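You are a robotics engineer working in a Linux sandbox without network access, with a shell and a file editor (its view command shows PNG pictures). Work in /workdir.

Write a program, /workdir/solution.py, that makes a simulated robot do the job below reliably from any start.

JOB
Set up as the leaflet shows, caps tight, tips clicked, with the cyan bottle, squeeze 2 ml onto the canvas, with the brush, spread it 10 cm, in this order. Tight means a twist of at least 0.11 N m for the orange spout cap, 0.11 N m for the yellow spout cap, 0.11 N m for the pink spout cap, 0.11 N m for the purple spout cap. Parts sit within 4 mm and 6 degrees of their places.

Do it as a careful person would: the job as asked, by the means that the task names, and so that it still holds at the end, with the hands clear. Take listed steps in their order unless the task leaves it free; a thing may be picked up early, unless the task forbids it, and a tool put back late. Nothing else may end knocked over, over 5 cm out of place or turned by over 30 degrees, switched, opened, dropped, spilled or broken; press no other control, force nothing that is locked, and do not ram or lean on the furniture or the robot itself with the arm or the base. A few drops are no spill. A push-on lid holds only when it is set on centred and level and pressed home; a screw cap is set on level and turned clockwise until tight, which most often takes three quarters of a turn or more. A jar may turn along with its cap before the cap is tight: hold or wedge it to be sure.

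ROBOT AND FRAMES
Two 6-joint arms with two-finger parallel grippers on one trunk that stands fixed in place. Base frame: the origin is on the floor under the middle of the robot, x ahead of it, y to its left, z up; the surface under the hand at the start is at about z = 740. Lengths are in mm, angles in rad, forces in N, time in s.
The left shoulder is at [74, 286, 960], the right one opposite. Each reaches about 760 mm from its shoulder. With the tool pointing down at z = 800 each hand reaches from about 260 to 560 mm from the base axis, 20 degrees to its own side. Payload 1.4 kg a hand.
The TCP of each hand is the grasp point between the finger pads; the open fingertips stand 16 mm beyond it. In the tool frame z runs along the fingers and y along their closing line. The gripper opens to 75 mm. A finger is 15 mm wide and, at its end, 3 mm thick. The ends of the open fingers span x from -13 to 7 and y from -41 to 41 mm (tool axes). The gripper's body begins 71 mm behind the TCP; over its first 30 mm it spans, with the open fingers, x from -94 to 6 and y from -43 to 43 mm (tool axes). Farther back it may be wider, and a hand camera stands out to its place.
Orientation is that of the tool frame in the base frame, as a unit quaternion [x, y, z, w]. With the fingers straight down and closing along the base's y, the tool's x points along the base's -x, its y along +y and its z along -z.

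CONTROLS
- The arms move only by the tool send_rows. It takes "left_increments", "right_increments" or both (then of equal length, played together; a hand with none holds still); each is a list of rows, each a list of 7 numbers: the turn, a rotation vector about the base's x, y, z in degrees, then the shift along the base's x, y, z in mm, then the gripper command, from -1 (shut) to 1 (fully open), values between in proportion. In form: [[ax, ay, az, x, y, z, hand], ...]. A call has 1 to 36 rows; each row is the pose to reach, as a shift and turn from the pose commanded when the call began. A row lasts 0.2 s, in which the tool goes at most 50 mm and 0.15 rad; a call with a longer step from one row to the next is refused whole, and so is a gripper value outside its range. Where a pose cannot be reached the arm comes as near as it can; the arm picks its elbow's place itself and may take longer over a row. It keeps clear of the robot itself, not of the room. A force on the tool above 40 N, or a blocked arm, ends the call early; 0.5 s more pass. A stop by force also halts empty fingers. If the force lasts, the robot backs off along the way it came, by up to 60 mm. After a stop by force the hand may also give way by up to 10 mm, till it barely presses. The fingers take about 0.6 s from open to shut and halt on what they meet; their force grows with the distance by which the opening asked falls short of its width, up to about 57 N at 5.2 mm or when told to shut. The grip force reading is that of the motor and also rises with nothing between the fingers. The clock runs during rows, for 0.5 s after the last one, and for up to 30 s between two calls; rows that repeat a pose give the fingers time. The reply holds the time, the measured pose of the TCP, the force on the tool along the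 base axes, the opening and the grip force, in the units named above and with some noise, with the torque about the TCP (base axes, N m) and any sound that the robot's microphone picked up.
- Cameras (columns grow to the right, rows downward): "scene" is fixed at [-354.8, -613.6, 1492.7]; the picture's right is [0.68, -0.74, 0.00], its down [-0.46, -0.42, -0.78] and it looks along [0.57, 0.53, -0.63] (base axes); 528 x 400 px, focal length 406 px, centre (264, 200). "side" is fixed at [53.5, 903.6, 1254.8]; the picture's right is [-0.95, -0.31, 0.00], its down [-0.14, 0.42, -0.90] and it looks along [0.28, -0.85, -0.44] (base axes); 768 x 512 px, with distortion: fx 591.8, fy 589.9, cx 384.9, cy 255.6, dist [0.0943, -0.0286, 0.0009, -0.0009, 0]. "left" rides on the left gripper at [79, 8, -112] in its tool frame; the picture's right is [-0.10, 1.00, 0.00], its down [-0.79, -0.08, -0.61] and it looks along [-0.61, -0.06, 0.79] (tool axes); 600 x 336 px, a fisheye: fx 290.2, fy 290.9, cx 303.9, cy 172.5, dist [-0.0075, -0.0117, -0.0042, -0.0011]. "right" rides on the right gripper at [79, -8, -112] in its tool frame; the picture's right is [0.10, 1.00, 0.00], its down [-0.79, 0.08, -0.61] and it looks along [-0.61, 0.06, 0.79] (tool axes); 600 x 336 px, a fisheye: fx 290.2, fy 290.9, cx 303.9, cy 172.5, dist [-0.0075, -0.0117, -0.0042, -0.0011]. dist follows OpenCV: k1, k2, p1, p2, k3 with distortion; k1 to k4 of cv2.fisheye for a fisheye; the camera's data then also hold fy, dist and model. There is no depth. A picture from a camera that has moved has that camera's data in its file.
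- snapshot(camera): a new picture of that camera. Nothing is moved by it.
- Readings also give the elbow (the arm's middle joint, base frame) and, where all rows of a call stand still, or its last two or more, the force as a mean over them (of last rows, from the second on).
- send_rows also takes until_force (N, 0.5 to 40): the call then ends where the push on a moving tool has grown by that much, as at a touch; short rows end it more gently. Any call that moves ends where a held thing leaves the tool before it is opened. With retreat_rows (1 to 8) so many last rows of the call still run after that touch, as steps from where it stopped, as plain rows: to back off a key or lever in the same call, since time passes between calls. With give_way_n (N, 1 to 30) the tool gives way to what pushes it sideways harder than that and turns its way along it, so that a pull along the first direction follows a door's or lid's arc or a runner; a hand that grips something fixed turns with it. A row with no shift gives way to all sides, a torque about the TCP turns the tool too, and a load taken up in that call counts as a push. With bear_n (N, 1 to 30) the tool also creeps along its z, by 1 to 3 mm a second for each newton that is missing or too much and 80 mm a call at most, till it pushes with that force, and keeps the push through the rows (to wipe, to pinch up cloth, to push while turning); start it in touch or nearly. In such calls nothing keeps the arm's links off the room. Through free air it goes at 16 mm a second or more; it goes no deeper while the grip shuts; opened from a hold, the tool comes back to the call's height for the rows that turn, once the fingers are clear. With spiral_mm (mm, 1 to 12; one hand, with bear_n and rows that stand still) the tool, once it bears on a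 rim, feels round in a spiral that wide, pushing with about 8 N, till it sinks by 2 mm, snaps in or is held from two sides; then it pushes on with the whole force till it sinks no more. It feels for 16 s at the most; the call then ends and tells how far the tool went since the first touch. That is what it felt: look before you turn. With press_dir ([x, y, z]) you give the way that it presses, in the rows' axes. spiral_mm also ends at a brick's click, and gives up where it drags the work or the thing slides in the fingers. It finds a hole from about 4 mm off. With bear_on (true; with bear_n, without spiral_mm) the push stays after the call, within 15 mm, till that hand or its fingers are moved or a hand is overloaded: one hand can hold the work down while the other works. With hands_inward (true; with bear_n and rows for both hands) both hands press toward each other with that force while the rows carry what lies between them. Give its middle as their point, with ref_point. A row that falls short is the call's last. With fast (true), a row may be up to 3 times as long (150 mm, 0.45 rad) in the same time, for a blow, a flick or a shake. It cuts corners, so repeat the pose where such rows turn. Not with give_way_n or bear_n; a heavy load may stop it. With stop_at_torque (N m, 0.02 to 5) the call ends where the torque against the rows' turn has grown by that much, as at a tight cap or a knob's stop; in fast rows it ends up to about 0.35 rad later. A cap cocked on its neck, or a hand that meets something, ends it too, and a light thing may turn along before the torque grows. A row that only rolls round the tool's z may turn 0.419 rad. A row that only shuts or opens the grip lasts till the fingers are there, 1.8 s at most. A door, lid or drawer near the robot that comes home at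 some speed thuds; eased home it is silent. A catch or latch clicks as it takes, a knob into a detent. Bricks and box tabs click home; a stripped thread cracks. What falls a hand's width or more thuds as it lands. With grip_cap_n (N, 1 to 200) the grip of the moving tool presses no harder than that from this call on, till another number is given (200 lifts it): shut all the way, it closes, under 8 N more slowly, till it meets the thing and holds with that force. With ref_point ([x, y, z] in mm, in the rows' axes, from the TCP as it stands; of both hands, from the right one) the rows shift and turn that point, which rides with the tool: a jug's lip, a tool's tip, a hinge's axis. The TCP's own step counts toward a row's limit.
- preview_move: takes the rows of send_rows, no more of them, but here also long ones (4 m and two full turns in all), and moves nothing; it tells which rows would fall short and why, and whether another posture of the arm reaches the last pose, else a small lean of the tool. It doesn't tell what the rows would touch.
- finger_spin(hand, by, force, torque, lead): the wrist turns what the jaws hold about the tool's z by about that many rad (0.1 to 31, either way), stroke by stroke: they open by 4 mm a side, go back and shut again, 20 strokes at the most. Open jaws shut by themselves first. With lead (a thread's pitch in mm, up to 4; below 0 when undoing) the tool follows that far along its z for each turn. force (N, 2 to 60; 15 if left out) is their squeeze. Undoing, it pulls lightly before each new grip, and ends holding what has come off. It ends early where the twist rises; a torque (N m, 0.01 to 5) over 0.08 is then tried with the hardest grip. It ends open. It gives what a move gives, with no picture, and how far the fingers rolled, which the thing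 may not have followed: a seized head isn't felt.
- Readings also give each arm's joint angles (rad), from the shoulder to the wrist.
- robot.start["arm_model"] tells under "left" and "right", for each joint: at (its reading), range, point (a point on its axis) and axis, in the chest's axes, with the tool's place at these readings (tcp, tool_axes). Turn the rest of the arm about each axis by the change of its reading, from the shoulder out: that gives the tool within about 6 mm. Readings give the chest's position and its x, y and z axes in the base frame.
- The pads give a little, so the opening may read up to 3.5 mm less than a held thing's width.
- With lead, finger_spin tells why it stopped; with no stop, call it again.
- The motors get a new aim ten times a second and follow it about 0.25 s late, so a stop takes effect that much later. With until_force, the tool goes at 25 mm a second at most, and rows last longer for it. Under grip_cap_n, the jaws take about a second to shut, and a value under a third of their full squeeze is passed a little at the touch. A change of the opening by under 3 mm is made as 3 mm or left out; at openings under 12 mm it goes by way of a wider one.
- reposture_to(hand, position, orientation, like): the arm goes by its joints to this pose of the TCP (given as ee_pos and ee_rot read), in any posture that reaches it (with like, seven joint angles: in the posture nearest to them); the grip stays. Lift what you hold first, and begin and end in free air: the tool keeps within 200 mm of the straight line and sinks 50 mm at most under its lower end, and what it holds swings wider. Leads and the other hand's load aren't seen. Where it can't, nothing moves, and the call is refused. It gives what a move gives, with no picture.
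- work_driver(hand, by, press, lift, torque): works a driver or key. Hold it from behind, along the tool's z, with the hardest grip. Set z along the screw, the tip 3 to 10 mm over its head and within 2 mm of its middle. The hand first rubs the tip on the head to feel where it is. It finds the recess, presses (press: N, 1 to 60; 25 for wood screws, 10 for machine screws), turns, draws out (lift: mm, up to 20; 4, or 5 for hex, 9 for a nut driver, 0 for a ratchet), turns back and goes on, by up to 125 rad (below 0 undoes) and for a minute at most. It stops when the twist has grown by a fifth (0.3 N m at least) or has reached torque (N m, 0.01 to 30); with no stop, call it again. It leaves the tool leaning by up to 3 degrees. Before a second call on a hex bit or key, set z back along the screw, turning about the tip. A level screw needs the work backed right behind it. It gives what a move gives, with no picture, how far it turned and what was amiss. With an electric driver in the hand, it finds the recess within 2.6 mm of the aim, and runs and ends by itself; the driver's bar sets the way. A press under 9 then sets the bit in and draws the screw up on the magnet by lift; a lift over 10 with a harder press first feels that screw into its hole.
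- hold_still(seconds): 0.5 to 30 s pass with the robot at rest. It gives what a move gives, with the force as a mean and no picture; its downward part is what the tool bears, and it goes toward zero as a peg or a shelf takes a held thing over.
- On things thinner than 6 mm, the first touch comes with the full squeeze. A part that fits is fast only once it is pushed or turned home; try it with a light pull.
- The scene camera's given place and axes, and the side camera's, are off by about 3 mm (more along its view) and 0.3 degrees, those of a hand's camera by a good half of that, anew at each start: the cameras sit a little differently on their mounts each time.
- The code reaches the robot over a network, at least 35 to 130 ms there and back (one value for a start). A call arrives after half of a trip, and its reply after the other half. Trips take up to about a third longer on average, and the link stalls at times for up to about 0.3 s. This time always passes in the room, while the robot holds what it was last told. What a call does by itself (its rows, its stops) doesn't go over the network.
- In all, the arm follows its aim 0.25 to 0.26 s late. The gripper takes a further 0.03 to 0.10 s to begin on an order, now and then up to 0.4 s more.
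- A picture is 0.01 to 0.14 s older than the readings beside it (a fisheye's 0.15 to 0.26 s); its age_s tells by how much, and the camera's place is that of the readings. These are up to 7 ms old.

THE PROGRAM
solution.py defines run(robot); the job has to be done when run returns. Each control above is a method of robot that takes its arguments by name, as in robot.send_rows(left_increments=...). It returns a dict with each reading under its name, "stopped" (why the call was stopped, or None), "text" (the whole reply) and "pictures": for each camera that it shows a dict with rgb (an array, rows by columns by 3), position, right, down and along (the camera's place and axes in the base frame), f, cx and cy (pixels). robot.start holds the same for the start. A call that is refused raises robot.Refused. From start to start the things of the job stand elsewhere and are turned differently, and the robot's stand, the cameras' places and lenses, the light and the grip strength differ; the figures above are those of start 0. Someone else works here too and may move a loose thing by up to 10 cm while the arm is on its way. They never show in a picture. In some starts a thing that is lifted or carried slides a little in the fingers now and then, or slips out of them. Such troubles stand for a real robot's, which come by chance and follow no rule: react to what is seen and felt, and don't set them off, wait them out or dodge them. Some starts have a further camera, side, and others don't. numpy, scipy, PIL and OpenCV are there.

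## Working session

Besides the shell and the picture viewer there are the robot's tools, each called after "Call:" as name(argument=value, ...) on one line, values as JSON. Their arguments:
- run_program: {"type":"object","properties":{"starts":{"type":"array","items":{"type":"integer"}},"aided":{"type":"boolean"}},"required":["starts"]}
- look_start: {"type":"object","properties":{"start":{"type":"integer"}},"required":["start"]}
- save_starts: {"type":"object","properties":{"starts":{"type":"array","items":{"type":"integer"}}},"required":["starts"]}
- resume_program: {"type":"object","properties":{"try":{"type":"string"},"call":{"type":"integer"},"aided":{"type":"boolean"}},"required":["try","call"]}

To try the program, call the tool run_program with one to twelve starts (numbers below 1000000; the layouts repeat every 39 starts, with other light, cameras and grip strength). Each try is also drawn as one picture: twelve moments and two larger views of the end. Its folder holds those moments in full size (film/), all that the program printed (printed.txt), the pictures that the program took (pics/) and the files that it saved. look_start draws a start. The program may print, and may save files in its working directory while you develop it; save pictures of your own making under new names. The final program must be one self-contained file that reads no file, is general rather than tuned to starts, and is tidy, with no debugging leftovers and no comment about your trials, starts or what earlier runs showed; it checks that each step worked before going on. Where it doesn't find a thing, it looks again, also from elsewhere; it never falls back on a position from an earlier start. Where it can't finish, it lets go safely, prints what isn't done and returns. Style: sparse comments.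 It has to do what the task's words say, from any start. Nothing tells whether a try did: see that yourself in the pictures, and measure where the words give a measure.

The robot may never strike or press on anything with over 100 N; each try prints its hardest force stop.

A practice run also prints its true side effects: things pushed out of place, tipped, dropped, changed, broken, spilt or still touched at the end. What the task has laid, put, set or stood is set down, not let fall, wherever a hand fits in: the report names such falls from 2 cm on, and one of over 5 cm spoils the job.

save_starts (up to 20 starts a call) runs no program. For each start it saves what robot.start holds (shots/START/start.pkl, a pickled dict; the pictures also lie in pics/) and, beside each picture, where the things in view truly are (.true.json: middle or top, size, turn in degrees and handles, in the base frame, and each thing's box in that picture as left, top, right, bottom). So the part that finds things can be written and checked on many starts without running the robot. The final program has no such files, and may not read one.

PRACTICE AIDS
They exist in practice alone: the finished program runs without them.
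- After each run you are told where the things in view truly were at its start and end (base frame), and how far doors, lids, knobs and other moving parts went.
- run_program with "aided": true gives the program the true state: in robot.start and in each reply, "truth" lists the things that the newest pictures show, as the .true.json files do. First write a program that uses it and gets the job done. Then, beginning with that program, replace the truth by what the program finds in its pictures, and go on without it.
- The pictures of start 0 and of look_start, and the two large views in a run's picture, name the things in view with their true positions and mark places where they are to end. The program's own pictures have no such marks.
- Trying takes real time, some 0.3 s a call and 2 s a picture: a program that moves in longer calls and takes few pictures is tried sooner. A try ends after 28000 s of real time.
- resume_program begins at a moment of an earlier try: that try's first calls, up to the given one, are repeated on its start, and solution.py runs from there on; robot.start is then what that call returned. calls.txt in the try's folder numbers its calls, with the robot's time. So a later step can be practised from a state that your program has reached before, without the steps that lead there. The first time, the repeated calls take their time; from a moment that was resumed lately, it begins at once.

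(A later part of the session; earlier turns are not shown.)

Call:
run_program(starts=[23,2,5,10,35,27,0,6,36,1,3,15], aided=true)

```text
start 23: the program ran to its end; ended at 529 s after 230 calls; force stops 0; side effects: none; picture: runs/024_start23/film.png
truly, at the start (base frame, mm): stool riser middle [464.0, 343.0, 770.0], turned -22.0 degrees; stool riser middle [477.0, 252.0, 770.0], turned -83.0 degrees; stool riser middle [404.0, 461.0, 770.0], turned 144.0 degrees; stool riser middle [387.0, 202.0, 770.0], turned 133.0 degrees; canvas middle [610.0, 285.0, 799.0], turned -90.0 degrees; short orange bottle middle [602.0, -468.0, 795.0], turned 165.0 degrees; short yellow bottle middle [474.0, -558.0, 795.0], turned 72.0 degrees; short pink bottle middle [388.0, -406.0, 795.0], turned 160.0 degrees; short purple bottle middle [504.0, -343.0, 795.0], turned -87.0 degrees; small drip cup middle [498.0, -438.0, 770.0], turned 129.0 degrees; orange spout cap middle [598.0, -322.0, 760.0], turned 45.0 degrees; orange spout tip middle [561.0, -263.0, 749.0], turned -158.0 degrees; yellow spout cap middle [352.0, -248.0, 760.0], turned 27.0 degrees; yellow spout tip middle [540.0, -531.0, 749.0], turned 177.0 degrees; pink spout cap middle [510.0, -280.0, 760.0], turned -75.0 degrees; pink spout tip middle [491.0, -496.0, 749.0], turned 83.0 degrees
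truly, at the end (base frame, mm): stool riser middle [464.0, 343.0, 770.0], turned -22.0 degrees; stool riser middle [488.0, -156.0, 784.0], turned -89.0 degrees; stool riser middle [572.0, 55.0, 784.0], turned 91.0 degrees; stool riser middle [573.0, -156.0, 784.0], turned 90.0 degrees; canvas middle [610.0, 285.0, 799.0], turned -90.0 degrees; short orange bottle middle [602.0, -468.0, 795.0], turned 165.0 degrees; short yellow bottle middle [474.0, -558.0, 795.0], turned 72.0 degrees; short pink bottle middle [388.0, -406.0, 795.0], turned 160.0 degrees; short purple bottle middle [504.0, -343.0, 795.0], turned -87.0 degrees; small drip cup middle [498.0, -438.0, 770.0], turned 129.0 degrees; orange spout cap middle [598.0, -322.0, 760.0], turned 45.0 degrees; orange spout tip middle [561.0, -263.0, 749.0], turned -158.0 degrees; yellow spout cap middle [352.0, -248.0, 760.0], turned 27.0 degrees; yellow spout tip middle [540.0, -531.0, 749.0], turned 177.0 degrees; pink spout cap middle [510.0, -280.0, 760.0], turned -75.0 degrees; pink spout tip middle [491.0, -496.0, 749.0], turned 83.0 degrees

start 2: the program ran to its end; ended at 590 s after 259 calls; force stops 0; side effects: none; picture: runs/024_start2/film.png
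truly, at the start (base frame, mm): stool riser middle [383.0, 445.0, 770.0], turned 1.0 degrees; stool riser middle [398.0, 336.0, 770.0], turned 157.0 degrees; stool riser middle [374.0, 550.0, 770.0], turned 41.0 degrees; stool riser middle [491.0, 447.0, 770.0], turned 158.0 degrees; canvas middle [610.0, 435.0, 799.0], turned -90.0 degrees; short orange bottle middle [589.0, -232.0, 795.0], turned -17.0 degrees; short yellow bottle middle [686.0, -338.0, 795.0], turned 10.0 degrees; short pink bottle middle [392.0, -367.0, 795.0], turned 79.0 degrees; short purple bottle middle [343.0, -288.0, 795.0], turned 52.0 degrees; small drip cup middle [756.0, -166.0, 770.0], turned -3.0 degrees; orange spout cap middle [558.0, -390.0, 760.0], turned -116.0 degrees; orange spout tip middle [417.0, -88.0, 749.0], turned -79.0 degrees; yellow spout cap middle [479.0, -453.0, 760.0], turned 70.0 degrees; yellow spout tip middle [498.0, -272.0, 749.0], turned 165.0 degrees; pink spout cap middle [609.0, -152.0, 760.0], turned 121.0 degrees; pink spout tip middle [358.0, -103.0, 749.0], turned 170.0 degrees
truly, at the end (base frame, mm): stool riser middle [571.0, 205.0, 784.0], turned 0.0 degrees; stool riser middle [487.0, -6.0, 784.0], turned -180.0 degrees; stool riser middle [570.0, -5.0, 784.0], turned 1.0 degrees; stool riser middle [491.0, 447.0, 770.0], turned 158.0 degrees; canvas middle [610.0, 435.0, 799.0], turned -90.0 degrees; short orange bottle middle [589.0, -232.0, 795.0], turned -17.0 degrees; short yellow bottle middle [686.0, -338.0, 795.0], turned 10.0 degrees; short pink bottle middle [392.0, -367.0, 795.0], turned 79.0 degrees; short purple bottle middle [343.0, -288.0, 795.0], turned 52.0 degrees; small drip cup middle [756.0, -166.0, 770.0], turned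 -3.0 degrees; orange spout cap middle [558.0, -390.0, 760.0], turned -116.0 degrees; orange spout tip middle [417.0, -88.0, 749.0], turned -79.0 degrees; yellow spout cap middle [479.0, -453.0, 760.0], turned 70.0 degrees; yellow spout tip middle [498.0, -272.0, 749.0], turned 165.0 degrees; pink spout cap middle [609.0, -152.0, 760.0], turned 121.0 degrees; pink spout tip middle [358.0, -103.0, 749.0], turned 170.0 degrees

start 5: the program ran to its end; ended at 497 s after 212 calls; force stops 0; side effects: none; picture: runs/024_start5/film.png
truly, at the start (base frame, mm): stool riser middle [476.0, 309.0, 770.0], turned 33.0 degrees; stool riser middle [392.0, 319.0, 770.0], turned -122.0 degrees; stool riser middle [454.0, 513.0, 770.0], turned 76.0 degrees; stool riser middle [380.0, 208.0, 770.0], turned 132.0 degrees; canvas middle [610.0, 385.0, 799.0], turned -90.0 degrees; short orange bottle middle [481.0, -351.0, 795.0], turned -93.0 degrees; short yellow bottle middle [570.0, -443.0, 795.0], turned -49.0 degrees; short pink bottle middle [424.0, -277.0, 795.0], turned -119.0 degrees; short purple bottle middle [440.0, -451.0, 795.0], turned 4.0 degrees; small drip cup middle [677.0, -185.0, 770.0], turned 124.0 degrees; orange spout cap middle [436.0, -164.0, 760.0], turned 10.0 degrees; orange spout tip middle [655.0, -391.0, 749.0], turned -26.0 degrees; yellow spout cap middle [354.0, -252.0, 760.0], turned -28.0 degrees; yellow spout tip middle [575.0, -155.0, 749.0], turned 88.0 degrees; pink spout cap middle [622.0, -260.0, 760.0], turned -40.0 degrees; pink spout tip middle [357.0, -160.0, 749.0], turned -14.0 degrees
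truly, at the end (base frame, mm): stool riser middle [571.0, 155.0, 784.0], turned 0.0 degrees; stool riser middle [488.0, -56.0, 784.0], turned -90.0 degrees; stool riser middle [454.0, 513.0, 770.0], turned 76.0 degrees; stool riser middle [572.0, -55.0, 784.0], turned 90.0 degrees; canvas middle [610.0, 385.0, 799.0], turned -90.0 degrees; short orange bottle middle [481.0, -351.0, 795.0], turned -93.0 degrees; short yellow bottle middle [570.0, -443.0, 795.0], turned -49.0 degrees; short pink bottle middle [424.0, -277.0, 795.0], turned -119.0 degrees; short purple bottle middle [440.0, -451.0, 795.0], turned 4.0 degrees; small drip cup middle [677.0, -185.0, 770.0], turned 124.0 degrees; orange spout cap middle [436.0, -164.0, 760.0], turned 10.0 degrees; orange spout tip middle [655.0, -391.0, 749.0], turned -26.0 degrees; yellow spout cap middle [354.0, -252.0, 760.0], turned -28.0 degrees; yellow spout tip middle [575.0, -155.0, 749.0], turned 88.0 degrees; pink spout cap middle [622.0, -260.0, 760.0], turned -40.0 degrees; pink spout tip middle [357.0, -160.0, 749.0], turned -14.0 degrees

start 10: the program ran to its end; ended at 500 s after 212 calls; force stops 0; side effects: none; picture: runs/024_start10/film.png
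truly, at the start (base frame, mm): stool riser middle [384.0, 458.0, 770.0], turned 80.0 degrees; stool riser middle [475.0, 287.0, 770.0], turned 104.0 degrees; stool riser middle [462.0, 372.0, 770.0], turned 98.0 degrees; stool riser middle [383.0, 251.0, 770.0], turned 22.0 degrees; canvas middle [610.0, 335.0, 799.0], turned -90.0 degrees; short orange bottle middle [456.0, -276.0, 795.0], turned 3.0 degrees; short yellow bottle middle [454.0, -355.0, 795.0], turned 172.0 degrees; short pink bottle middle [606.0, -238.0, 795.0], turned 167.0 degrees; short purple bottle middle [465.0, -480.0, 795.0], turned -63.0 degrees; small drip cup middle [643.0, -458.0, 770.0], turned 90.0 degrees; orange spout cap middle [543.0, -232.0, 760.0], turned 95.0 degrees; orange spout tip middle [512.0, -335.0, 749.0], turned 22.0 degrees; yellow spout cap middle [362.0, -233.0, 760.0], turned -55.0 degrees; pink spout cap middle [404.0, -144.0, 760.0], turned -169.0 degrees; pink spout tip middle [406.0, -64.0, 749.0], turned 149.0 degrees; purple spout cap middle [542.0, -523.0, 760.0], turned 127.0 degrees
truly, at the end (base frame, mm): stool riser middle [384.0, 458.0, 770.0], turned 80.0 degrees; stool riser middle [572.0, 104.0, 784.0], turned 90.0 degrees; stool riser middle [490.0, -105.0, 784.0], turned 90.0 degrees; stool riser middle [574.0, -105.0, 784.0], turned 0.0 degrees; canvas middle [610.0, 335.0, 799.0], turned -90.0 degrees; short orange bottle middle [456.0, -276.0, 795.0], turned 3.0 degrees; short yellow bottle middle [454.0, -355.0, 795.0], turned 172.0 degrees; short pink bottle middle [606.0, -238.0, 795.0], turned 167.0 degrees; short purple bottle middle [465.0, -480.0, 795.0], turned -63.0 degrees; small drip cup middle [643.0, -458.0, 770.0], turned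 90.0 degrees; orange spout cap middle [543.0, -232.0, 760.0], turned 95.0 degrees; orange spout tip middle [512.0, -335.0, 749.0], turned 22.0 degrees; yellow spout cap middle [362.0, -233.0, 760.0], turned -55.0 degrees; yellow spout tip middle [710.0, -260.0, 749.0], turned 79.0 degrees; pink spout cap middle [404.0, -144.0, 760.0], turned -169.0 degrees; pink spout tip middle [406.0, -64.0, 749.0], turned 149.0 degrees

start 35: the program ran to its end; ended at 520 s after 218 calls; force stops 0; side effects: none; picture: runs/024_start35/film.png
truly, at the start (base frame, mm): stool riser middle [278.0, 384.0, 770.0], turned 44.0 degrees; stool riser middle [397.0, 296.0, 770.0], turned -9.0 degrees; stool riser middle [358.0, 202.0, 770.0], turned 92.0 degrees; stool riser middle [313.0, 309.0, 770.0], turned 96.0 degrees; canvas middle [510.0, 285.0, 799.0], turned -90.0 degrees; short orange bottle middle [444.0, -427.0, 795.0], turned -81.0 degrees; short yellow bottle middle [399.0, -285.0, 795.0], turned 57.0 degrees; short pink bottle middle [376.0, -392.0, 795.0], turned -179.0 degrees; short purple bottle middle [256.0, -344.0, 795.0], turned -156.0 degrees; small drip cup middle [481.0, -577.0, 770.0], turned -72.0 degrees; orange spout cap middle [244.0, -281.0, 760.0], turned -85.0 degrees; orange spout tip middle [310.0, -415.0, 749.0], turned -113.0 degrees; yellow spout cap middle [491.0, -296.0, 760.0], turned 56.0 degrees; yellow spout tip middle [318.0, -276.0, 749.0], turned 136.0 degrees; pink spout cap middle [399.0, -502.0, 760.0], turned 11.0 degrees; pink spout tip middle [644.0, -326.0, 749.0], turned -89.0 degrees
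truly, at the end (base frame, mm): stool riser middle [388.0, -156.0, 784.0], turned 0.0 degrees; stool riser middle [472.0, 55.0, 784.0], turned 0.0 degrees; stool riser middle [472.0, -156.0, 784.0], turned 0.0 degrees; stool riser middle [313.0, 309.0, 770.0], turned 96.0 degrees; canvas middle [510.0, 285.0, 799.0], turned -90.0 degrees; short orange bottle middle [444.0, -427.0, 795.0], turned -81.0 degrees; short yellow bottle middle [399.0, -285.0, 795.0], turned 57.0 degrees; short pink bottle middle [376.0, -392.0, 795.0], turned -179.0 degrees; short purple bottle middle [256.0, -344.0, 795.0], turned -156.0 degrees; small drip cup middle [481.0, -577.0, 770.0], turned -72.0 degrees; orange spout cap middle [244.0, -281.0, 760.0], turned -85.0 degrees; orange spout tip middle [310.0, -415.0, 749.0], turned -113.0 degrees; yellow spout cap middle [491.0, -296.0, 760.0], turned 56.0 degrees; yellow spout tip middle [318.0, -276.0, 749.0], turned 136.0 degrees; pink spout cap middle [399.0, -502.0, 760.0], turned 11.0 degrees; pink spout tip middle [644.0, -326.0, 749.0], turned -89.0 degrees

start 27: the program ran to its end; ended at 472 s after 207 calls; force stops 0; side effects: none; picture: runs/024_start27/film.png
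truly, at the start (base frame, mm): stool riser middle [242.0, 339.0, 770.0], turned -110.0 degrees; stool riser middle [332.0, 322.0, 770.0], turned 160.0 degrees; stool riser middle [317.0, 472.0, 770.0], turned -5.0 degrees; stool riser middle [231.0, 251.0, 770.0], turned 59.0 degrees; canvas middle [460.0, 435.0, 799.0], turned -90.0 degrees; short orange bottle middle [522.0, -158.0, 795.0], turned 114.0 degrees; short yellow bottle middle [299.0, -178.0, 795.0], turned -172.0 degrees; short pink bottle middle [412.0, -134.0, 795.0], turned 34.0 degrees; short purple bottle middle [292.0, -282.0, 795.0], turned -169.0 degrees; small drip cup middle [412.0, -371.0, 770.0], turned -30.0 degrees; orange spout cap middle [237.0, -103.0, 760.0], turned 12.0 degrees; orange spout tip middle [348.0, -144.0, 749.0], turned 78.0 degrees; yellow spout cap middle [611.0, -261.0, 760.0], turned -22.0 degrees; yellow spout tip middle [343.0, -397.0, 749.0], turned 64.0 degrees; pink spout cap middle [235.0, -204.0, 760.0], turned -108.0 degrees; pink spout tip middle [209.0, -345.0, 749.0], turned -157.0 degrees
truly, at the end (base frame, mm): stool riser middle [420.0, 206.0, 784.0], turned -90.0 degrees; stool riser middle [421.0, -5.0, 784.0], turned -180.0 degrees; stool riser middle [337.0, -4.0, 784.0], turned 0.0 degrees; stool riser middle [231.0, 251.0, 770.0], turned 59.0 degrees; canvas middle [460.0, 435.0, 799.0], turned -90.0 degrees; short orange bottle middle [522.0, -158.0, 795.0], turned 114.0 degrees; short yellow bottle middle [299.0, -178.0, 795.0], turned -172.0 degrees; short pink bottle middle [412.0, -134.0, 795.0], turned 34.0 degrees; short purple bottle middle [292.0, -282.0, 795.0], turned -169.0 degrees; small drip cup middle [412.0, -371.0,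 770.0], turned -30.0 degrees; orange spout cap middle [237.0, -103.0, 760.0], turned 12.0 degrees; orange spout tip middle [348.0, -144.0, 749.0], turned 78.0 degrees; yellow spout cap middle [611.0, -261.0, 760.0], turned -22.0 degrees; yellow spout tip middle [343.0, -397.0, 749.0], turned 64.0 degrees; pink spout cap middle [235.0, -204.0, 760.0], turned -108.0 degrees; pink spout tip middle [209.0, -345.0, 749.0], turned -157.0 degrees

start 0: the program ran to its end; ended at 628 s after 267 calls; force stops 0; side effects: none; picture: runs/024_start0/film.png
truly, at the start (base frame, mm): stool riser middle [231.0, 431.0, 770.0], turned -58.0 degrees; stool riser middle [282.0, 268.0, 770.0], turned -108.0 degrees; stool riser middle [311.0, 349.0, 770.0], turned 72.0 degrees; stool riser middle [321.0, 455.0, 770.0], turned 154.0 degrees; canvas middle [460.0, 335.0, 799.0], turned -90.0 degrees; short orange bottle middle [313.0, -545.0, 795.0], turned -40.0 degrees; short yellow bottle middle [398.0, -519.0, 795.0], turned -51.0 degrees; short pink bottle middle [431.0, -245.0, 795.0], turned 34.0 degrees; short purple bottle middle [326.0, -455.0, 795.0], turned -96.0 degrees; small drip cup middle [424.0, -338.0, 770.0], turned 16.0 degrees; orange spout cap middle [219.0, -121.0, 760.0], turned 81.0 degrees; orange spout tip middle [492.0, -219.0, 749.0], turned 100.0 degrees; yellow spout cap middle [542.0, -370.0, 760.0], turned 168.0 degrees; yellow spout tip middle [536.0, -257.0, 749.0], turned 67.0 degrees; pink spout cap middle [241.0, -281.0, 760.0], turned 160.0 degrees; pink spout tip middle [220.0, -212.0, 749.0], turned -64.0 degrees
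truly, at the end (base frame, mm): stool riser middle [337.0, 104.0, 784.0], turned -90.0 degrees; stool riser middle [421.0, -104.0, 784.0], turned 180.0 degrees; stool riser middle [421.0, 105.0, 784.0], turned 90.0 degrees; stool riser middle [336.0, -105.0, 784.0], turned 0.0 degrees; canvas middle [379.0, 0.0, 823.0], turned -89.0 degrees; short orange bottle middle [313.0, -545.0, 795.0], turned -40.0 degrees; short yellow bottle middle [398.0, -519.0, 795.0], turned -51.0 degrees; short pink bottle middle [431.0, -245.0, 795.0], turned 34.0 degrees; short purple bottle middle [326.0, -455.0, 795.0], turned -96.0 degrees; small drip cup middle [424.0, -338.0, 770.0], turned 16.0 degrees; orange spout cap middle [219.0, -121.0, 760.0], turned 81.0 degrees; orange spout tip middle [492.0, -219.0, 749.0], turned 100.0 degrees; yellow spout cap middle [542.0, -370.0, 760.0], turned 168.0 degrees; yellow spout tip middle [536.0, -257.0, 749.0], turned 67.0 degrees; pink spout cap middle [241.0, -281.0, 760.0], turned 160.0 degrees; pink spout tip middle [220.0, -212.0, 749.0], turned -64.0 degrees

start 6: the program ran to its end; ended at 511 s after 224 calls; force stops 0; side effects: none; picture: runs/024_start6/film.png
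truly, at the start (base frame, mm): stool riser middle [383.0, 389.0, 770.0], turned 70.0 degrees; stool riser middle [359.0, 271.0, 770.0], turned -171.0 degrees; stool riser middle [308.0, 363.0, 770.0], turned -88.0 degrees; stool riser middle [276.0, 242.0, 770.0], turned 153.0 degrees; canvas middle [510.0, 335.0, 799.0], turned -90.0 degrees; short orange bottle middle [383.0, -299.0, 795.0], turned -6.0 degrees; short yellow bottle middle [454.0, -339.0, 795.0], turned 79.0 degrees; short pink bottle middle [448.0, -467.0, 795.0], turned 32.0 degrees; short purple bottle middle [632.0, -247.0, 795.0], turned -133.0 degrees; small drip cup middle [530.0, -308.0, 770.0], turned -3.0 degrees; orange spout cap middle [398.0, -238.0, 760.0], turned 104.0 degrees; orange spout tip middle [258.0, -476.0, 749.0], turned 10.0 degrees; yellow spout cap middle [638.0, -393.0, 760.0], turned -91.0 degrees; yellow spout tip middle [303.0, -479.0, 749.0], turned 98.0 degrees; pink spout cap middle [227.0, -349.0, 760.0], turned -116.0 degrees; pink spout tip middle [478.0, -235.0, 749.0], turned 96.0 degrees
truly, at the end (base frame, mm): stool riser middle [385.0, -106.0, 784.0], turned 0.0 degrees; stool riser middle [471.0, 105.0, 784.0], turned 180.0 degrees; stool riser middle [386.0, 104.0, 784.0], turned -90.0 degrees; stool riser middle [471.0, -104.0, 784.0], turned 90.0 degrees; canvas middle [427.0, 0.0, 823.0], turned -88.0 degrees; short orange bottle middle [383.0, -299.0, 795.0], turned -6.0 degrees; short yellow bottle middle [454.0, -339.0, 795.0], turned 79.0 degrees; short pink bottle middle [448.0, -467.0, 795.0], turned 32.0 degrees; short purple bottle middle [632.0, -247.0, 795.0], turned -133.0 degrees; small drip cup middle [530.0, -308.0, 770.0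], turned -3.0 degrees; orange spout cap middle [398.0, -238.0, 760.0], turned 104.0 degrees; orange spout tip middle [258.0, -476.0, 749.0], turned 10.0 degrees; yellow spout cap middle [638.0, -393.0, 760.0], turned -91.0 degrees; yellow spout tip middle [303.0, -479.0, 749.0], turned 98.0 degrees; pink spout cap middle [227.0, -349.0, 760.0], turned -116.0 degrees; pink spout tip middle [478.0, -235.0, 749.0], turned 96.0 degrees

start 36: the program ran to its end; ended at 591 s after 260 calls; force stops 0; side effects: spilled 4 ml or g; something was spilt; picture: runs/024_start36/film.png
truly, at the start (base frame, mm): stool riser middle [310.0, 369.0, 770.0], turned 15.0 degrees; stool riser middle [279.0, 288.0, 770.0], turned 96.0 degrees; stool riser middle [292.0, 468.0, 770.0], turned 114.0 degrees; stool riser middle [329.0, 577.0, 770.0], turned 71.0 degrees; canvas middle [510.0, 485.0, 799.0], turned -90.0 degrees; short orange bottle middle [625.0, -273.0, 795.0], turned 49.0 degrees; short yellow bottle middle [283.0, -233.0, 795.0], turned 162.0 degrees; short pink bottle middle [289.0, -373.0, 795.0], turned -118.0 degrees; short purple bottle middle [377.0, -254.0, 795.0], turned -103.0 degrees; small drip cup middle [585.0, -375.0, 770.0], turned -113.0 degrees; orange spout cap middle [451.0, -114.0, 760.0], turned -82.0 degrees; orange spout tip middle [337.0, -86.0, 749.0], turned 18.0 degrees; yellow spout cap middle [391.0, -151.0, 760.0], turned 145.0 degrees; yellow spout tip middle [290.0, -156.0, 749.0], turned 20.0 degrees; pink spout cap middle [659.0, -102.0, 760.0], turned -30.0 degrees; pink spout tip middle [532.0, -81.0, 749.0], turned 143.0 degrees
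truly, at the end (base frame, mm): stool riser middle [469.0, 46.0, 784.0], turned 0.0 degrees; stool riser middle [386.0, 44.0, 784.0], turned 90.0 degrees; stool riser middle [469.0, 256.0, 784.0], turned 91.0 degrees; stool riser middle [387.0, 254.0, 784.0], turned 0.0 degrees; canvas middle [429.0, 150.0, 823.0], turned -89.0 degrees; short orange bottle middle [625.0, -273.0, 795.0], turned 49.0 degrees; short yellow bottle middle [283.0, -233.0, 795.0], turned 162.0 degrees; short pink bottle middle [289.0, -373.0, 795.0], turned -118.0 degrees; short purple bottle middle [377.0, -254.0, 795.0], turned -103.0 degrees; small drip cup middle [585.0, -375.0, 770.0], turned -113.0 degrees; orange spout cap middle [451.0, -114.0, 760.0], turned -82.0 degrees; orange spout tip middle [337.0, -86.0, 749.0], turned 18.0 degrees; yellow spout cap middle [391.0, -151.0, 760.0], turned 145.0 degrees; yellow spout tip middle [290.0, -156.0, 749.0], turned 20.0 degrees; pink spout cap middle [659.0, -102.0, 760.0], turned -30.0 degrees; pink spout tip middle [532.0, -81.0, 749.0], turned 143.0 degrees

start 1: the program ran to its end; ended at 465 s after 194 calls; force stops 0; side effects: none; picture: runs/024_start1/film.png
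truly, at the start (base frame, mm): stool riser middle [427.0, 491.0, 770.0], turned -129.0 degrees; stool riser middle [424.0, 570.0, 770.0], turned 57.0 degrees; stool riser middle [367.0, 272.0, 770.0], turned 168.0 degrees; stool riser middle [440.0, 320.0, 770.0], turned 60.0 degrees; canvas middle [560.0, 385.0, 799.0], turned -90.0 degrees; short orange bottle middle [548.0, -437.0, 795.0], turned -68.0 degrees; short yellow bottle middle [400.0, -487.0, 795.0], turned -136.0 degrees; short pink bottle middle [364.0, -237.0, 795.0], turned -160.0 degrees; short purple bottle middle [344.0, -370.0, 795.0], turned -87.0 degrees; small drip cup middle [323.0, -457.0, 770.0], turned 76.0 degrees; orange spout cap middle [346.0, -111.0, 760.0], turned -173.0 degrees; orange spout tip middle [419.0, -281.0, 749.0], turned 124.0 degrees; yellow spout cap middle [399.0, -161.0, 760.0], turned 172.0 degrees; yellow spout tip middle [659.0, -169.0, 749.0], turned 133.0 degrees; pink spout cap middle [503.0, -207.0, 760.0], turned 29.0 degrees; pink spout tip middle [625.0, -245.0, 749.0], turned -27.0 degrees
truly, at the end (base frame, mm): stool riser middle [521.0, -55.0, 784.0], turned 180.0 degrees; stool riser middle [437.0, -55.0, 784.0], turned 0.0 degrees; stool riser middle [521.0, 154.0, 784.0], turned -180.0 degrees; stool riser middle [436.0, 155.0, 784.0], turned 90.0 degrees; canvas middle [477.0, 52.0, 823.0], turned -90.0 degrees; short orange bottle middle [548.0, -437.0, 795.0], turned -68.0 degrees; short yellow bottle middle [400.0, -487.0, 795.0], turned -136.0 degrees; short pink bottle middle [364.0, -237.0, 795.0], turned -160.0 degrees; short purple bottle middle [344.0, -370.0, 795.0], turned -87.0 degrees; small drip cup middle [323.0, -457.0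, 770.0], turned 76.0 degrees; orange spout cap middle [346.0, -111.0, 760.0], turned -173.0 degrees; orange spout tip middle [419.0, -281.0, 749.0], turned 124.0 degrees; yellow spout cap middle [399.0, -161.0, 760.0], turned 172.0 degrees; yellow spout tip middle [659.0, -169.0, 749.0], turned 133.0 degrees; pink spout cap middle [503.0, -207.0, 760.0], turned 29.0 degrees; pink spout tip middle [625.0, -245.0, 749.0], turned -27.0 degrees

start 3: the program ran to its end; ended at 489 s after 204 calls; force stops 0; side effects: none; picture: runs/024_start3/film.png
truly, at the start (base frame, mm): stool riser middle [510.0, 563.0, 770.0], turned -86.0 degrees; stool riser middle [425.0, 348.0, 770.0], turned -174.0 degrees; stool riser middle [340.0, 416.0, 770.0], turned 134.0 degrees; stool riser middle [341.0, 239.0, 770.0], turned 38.0 degrees; canvas middle [560.0, 385.0, 799.0], turned -90.0 degrees; short orange bottle middle [382.0, -184.0, 795.0], turned 40.0 degrees; short yellow bottle middle [442.0, -255.0, 795.0], turned -96.0 degrees; short pink bottle middle [442.0, -469.0, 795.0], turned -1.0 degrees; short purple bottle middle [368.0, -313.0, 795.0], turned 124.0 degrees; small drip cup middle [520.0, -390.0, 770.0], turned 28.0 degrees; orange spout cap middle [656.0, -289.0, 760.0], turned 148.0 degrees; orange spout tip middle [534.0, -226.0, 749.0], turned -61.0 degrees; yellow spout cap middle [369.0, -474.0, 760.0], turned 24.0 degrees; yellow spout tip middle [584.0, -339.0, 749.0], turned -135.0 degrees; pink spout cap middle [740.0, -107.0, 760.0], turned -134.0 degrees; pink spout tip middle [546.0, -193.0, 749.0], turned -105.0 degrees
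truly, at the end (base frame, mm): stool riser middle [437.0, 154.0, 784.0], turned -90.0 degrees; stool riser middle [521.0, -54.0, 784.0], turned 180.0 degrees; stool riser middle [521.0, 156.0, 784.0], turned 90.0 degrees; stool riser middle [437.0, -54.0, 784.0], turned 90.0 degrees; canvas middle [476.0, 49.0, 823.0], turned -89.0 degrees; short orange bottle middle [382.0, -184.0, 795.0], turned 40.0 degrees; short yellow bottle middle [442.0, -255.0, 795.0], turned -96.0 degrees; short pink bottle middle [442.0, -469.0, 795.0], turned -1.0 degrees; short purple bottle middle [368.0, -313.0, 795.0], turned 124.0 degrees; small drip cup middle [520.0, -390.0, 770.0], turned 28.0 degrees; orange spout cap middle [656.0, -289.0, 760.0], turned 148.0 degrees; orange spout tip middle [534.0, -226.0, 749.0], turned -61.0 degrees; yellow spout cap middle [369.0, -474.0, 760.0], turned 24.0 degrees; yellow spout tip middle [584.0, -339.0, 749.0], turned -135.0 degrees; pink spout cap middle [740.0, -107.0, 760.0], turned -134.0 degrees; pink spout tip middle [546.0, -193.0, 749.0], turned -105.0 degrees

start 15: the program ran to its end; ended at 424 s after 183 calls; force stops 0; side effects: something was spilt; picture: runs/024_start15/film.png
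truly, at the start (base frame, mm): stool riser middle [209.0, 389.0, 770.0], turned -6.0 degrees; stool riser middle [238.0, 208.0, 770.0], turned -7.0 degrees; stool riser middle [334.0, 445.0, 770.0], turned -161.0 degrees; stool riser middle [272.0, 308.0, 770.0], turned -130.0 degrees; canvas middle [460.0, 385.0, 799.0], turned -90.0 degrees; short orange bottle middle [397.0, -456.0, 795.0], turned 112.0 degrees; short yellow bottle middle [412.0, -296.0, 795.0], turned -33.0 degrees; short pink bottle middle [543.0, -348.0, 795.0], turned -117.0 degrees; short purple bottle middle [508.0, -432.0, 795.0], turned 78.0 degrees; small drip cup middle [306.0, -206.0, 770.0], turned -5.0 degrees; orange spout cap middle [583.0, -265.0, 760.0], turned -41.0 degrees; orange spout tip middle [256.0, -90.0, 749.0], turned 94.0 degrees; yellow spout cap middle [331.0, -318.0, 760.0], turned 87.0 degrees; yellow spout tip middle [496.0, -188.0, 749.0], turned -22.0 degrees; pink spout cap middle [240.0, -192.0, 760.0], turned 118.0 degrees; pink spout tip middle [236.0, -319.0, 749.0], turned 4.0 degrees
truly, at the end (base frame, mm): stool riser middle [337.0, 156.0, 784.0], turned 0.0 degrees; stool riser middle [421.0, 156.0, 784.0], turned 0.0 degrees; stool riser middle [420.0, -54.0, 784.0], turned 180.0 degrees; stool riser middle [337.0, -54.0, 784.0], turned -90.0 degrees; canvas middle [378.0, 53.0, 823.0], turned -90.0 degrees; short orange bottle middle [397.0, -456.0, 795.0], turned 112.0 degrees; short yellow bottle middle [412.0, -296.0, 795.0], turned -33.0 degrees; short pink bottle middle [543.0, -348.0, 795.0], turned -117.0 degrees; short purple bottle middle [508.0, -432.0, 795.0], turned 78.0 degrees; small drip cup middle [306.0, -206.0, 770.0],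 turned -5.0 degrees; orange spout cap middle [583.0, -265.0, 760.0], turned -41.0 degrees; orange spout tip middle [256.0, -90.0, 749.0], turned 94.0 degrees; yellow spout cap middle [331.0, -318.0, 760.0], turned 87.0 degrees; yellow spout tip middle [496.0, -188.0, 749.0], turned -22.0 degrees; pink spout cap middle [240.0, -192.0, 760.0], turned 118.0 degrees; pink spout tip middle [236.0, -319.0, 749.0], turned 4.0 degrees
```

```bash
cd /workdir; ls runs | tail -20; wc -l w/src/*.py; cat w/y4.py
```

```text
022_start35
022_start6
023_start1
023_start15
023_start23
023_start27
023_start5
023_start6
024_start0
024_start1
024_start10
024_start15
024_start2
024_start23
024_start27
024_start3
024_start35
024_start36
024_start5
024_start6
   253 w/src/a_base.py
   253 w/src/b_view.py
   286 w/src/c_things.py
   171 w/src/d_arm.py
   396 w/src/e_world.py
   346 w/src/f_hands.py
   211 w/src/g_job.py
   146 w/src/h_paint.py
  2062 total
def run_keys(arm, tool, keys, side=1, load=0.0):
    keys = np.array(keys, float); row = np.arange(int(keys[-1, 0]) + 1)
    height, x, y, cant = (np.interp(row, keys[:, 0], c) for c in keys.T[1:])
    arm.wiggle(arm.motors(tool(height, x, y * side, cant * side * CANT)), np.interp(row, (0, len(row) - 4, len(row)), (1.2, 1.3, 0.4)))


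STRATEGIES = {
    "plain": [(0, 10, 0, 0, 0), (8, 2, 0, 0, 0), (11, 0, 0, 0, 0)],
    "short": [(0, 9, -2.5, -2.5, 1), (5, 1, -2.5, -2.5, 1), (11, 0, 2.5, 4, 1), (15, -1, 0, 0.5, 0.6), (19, -2, 0, 0, 0)],
    "long": [(0, 9, -2.5, -2.5, 1), (5, 1, -2.5, -2.5, 1), (10, 0, 3, 4.5, 1), (14, -0.5, -2.5, 4.5, 1), (17, -0.5, 2.5, 4.5, 1),
             (21, -1, 2.5, -2, 0.8), (24, -1, 0.5, 1, 0.3), (28, -2, 0, 0, 0)],
    "steep": [(0, 9, -3, -3, 1.5), (5, 1.5, -3, -3, 1.5), (11, 1, 2.5, 4, 1.5), (15, -0.5, 1, 2.5, 0.8), (18, -1, -1.5, 2, 0.7), (21, -1, 0.5, -1.5, 0.6), (25, -2, 0, 0, 0)]}


def riser_trials(w, arm, site, tool, watched):
    if arm.held.kind != "riser": return
    rng = np.random.default_rng(DEV.calls)
    for name in list(STRATEGIES) * 2:
        keys = STRATEGIES[name]
        if joint_room(arm.motors(tool(10, cant=keys[0][4] * CANT))) < 0: continue
        bx, by = rng.uniform(-1.2, 1.2, 2)
        moved = lambda h, x=0., y=0., cant=0.: tool(h, x + bx, y + by, cant)
        w.line_up(arm, site, watched, lambda: moved(10, *keys[0][2:4], keys[0][4] * CANT), 2.5)
        run_keys(arm, moved, keys)
        miss = difference(arm.pose, tool(0))[:3]
        DEV.note("TRIAL", name, int(miss[2] < 2.5), "tilt", 180 - lean(tool(0)) / DEG, "bias", np.array([bx, by]), miss, "tray", w.calibration.x[-3:] * (1, 1, 57.3), DEV.true(arm.held))
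        arm.glide(tool(13))


def grip_test(w, arm):
    arm.glide(shift(0, 0, -RISE - 2) @ arm.target, force=(0, 0, 0))
    gap, keep = arm.gap, arm.held_gap
    jog = np.outer((1, -1, 1, -1, 1, -1, 1, 0), (0, 0, 0, 0, 0.006, 0))
    DEV.hold = None
    for d in (2.0, 1.6, 1.3, 1.0, 0.8, 0.6, 0.4, 0.2, 0.0, -0.2):
        arm.send(np.c_[arm.aim + jog, np.r_[0, 0, np.full(6, gap - d)]], grip_cap_n=11)
        DEV.note("HOLD", d, arm.squeeze, arm.gap)
        if 4 < arm.squeeze < 7.5 and DEV.hold is None: DEV.hold = gap - d
        if arm.squeeze < 3: break
    arm.grip(0, 2); DEV.note("HOLD after", arm.squeeze, DEV.hold)
    arm.glide(shift(0, 0, RISE + 2) @ arm.target, force=(0, 0, 1))


def short_pulse(w, arm, squeeze, volume):
    if DEV.hold is None: return w.pulse(arm, squeeze)
    DEV.pulses = getattr(DEV, "pulses", 0) + 1
    rows = (1, 2, 1, 3, 2, 2, 2, 2, 2, 2, 2, 2, 2)[DEV.pulses - 1]
    jog = np.outer((1, -1, 1, -1, 1, 0), (0, 0, 0, 0, 0.006, 0))
    arm.send(np.c_[arm.aim + jog, np.r_[np.zeros(rows), np.full(6 - rows, DEV.hold)]], grip_cap_n=squeeze)
    DEV.note("PULSE", rows)
    arm.grip(0, 2)


def run(robot):
    w = Painter(Counting(robot)); w.survey(); DEV.save(w, "survey")
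    n = start_number()
    if n in (23, 2, 5, 10, 35, 27):
        DEV.trials = riser_trials
    if n in (0, 6, 36):
        DEV.grip_test, DEV.pulse = grip_test, short_pulse
    for k in range(4 if n not in (23, 2, 5, 10, 35, 27) else 3): w.insist(w.place_riser, k)
    DEV.save(w, "risers")
    if n not in (23, 2, 5, 10, 35, 27):
        w.insist(w.place_canvas); DEV.save(w, "canvas")
        w.insist(w.squeeze_paint); DEV.save(w, "paint")
        if n != 15: w.insist(w.spread_paint)
    for arm in w.arms:
        w.travel(arm, PARKED[arm.side])
    DEV.save(w, "end")
```

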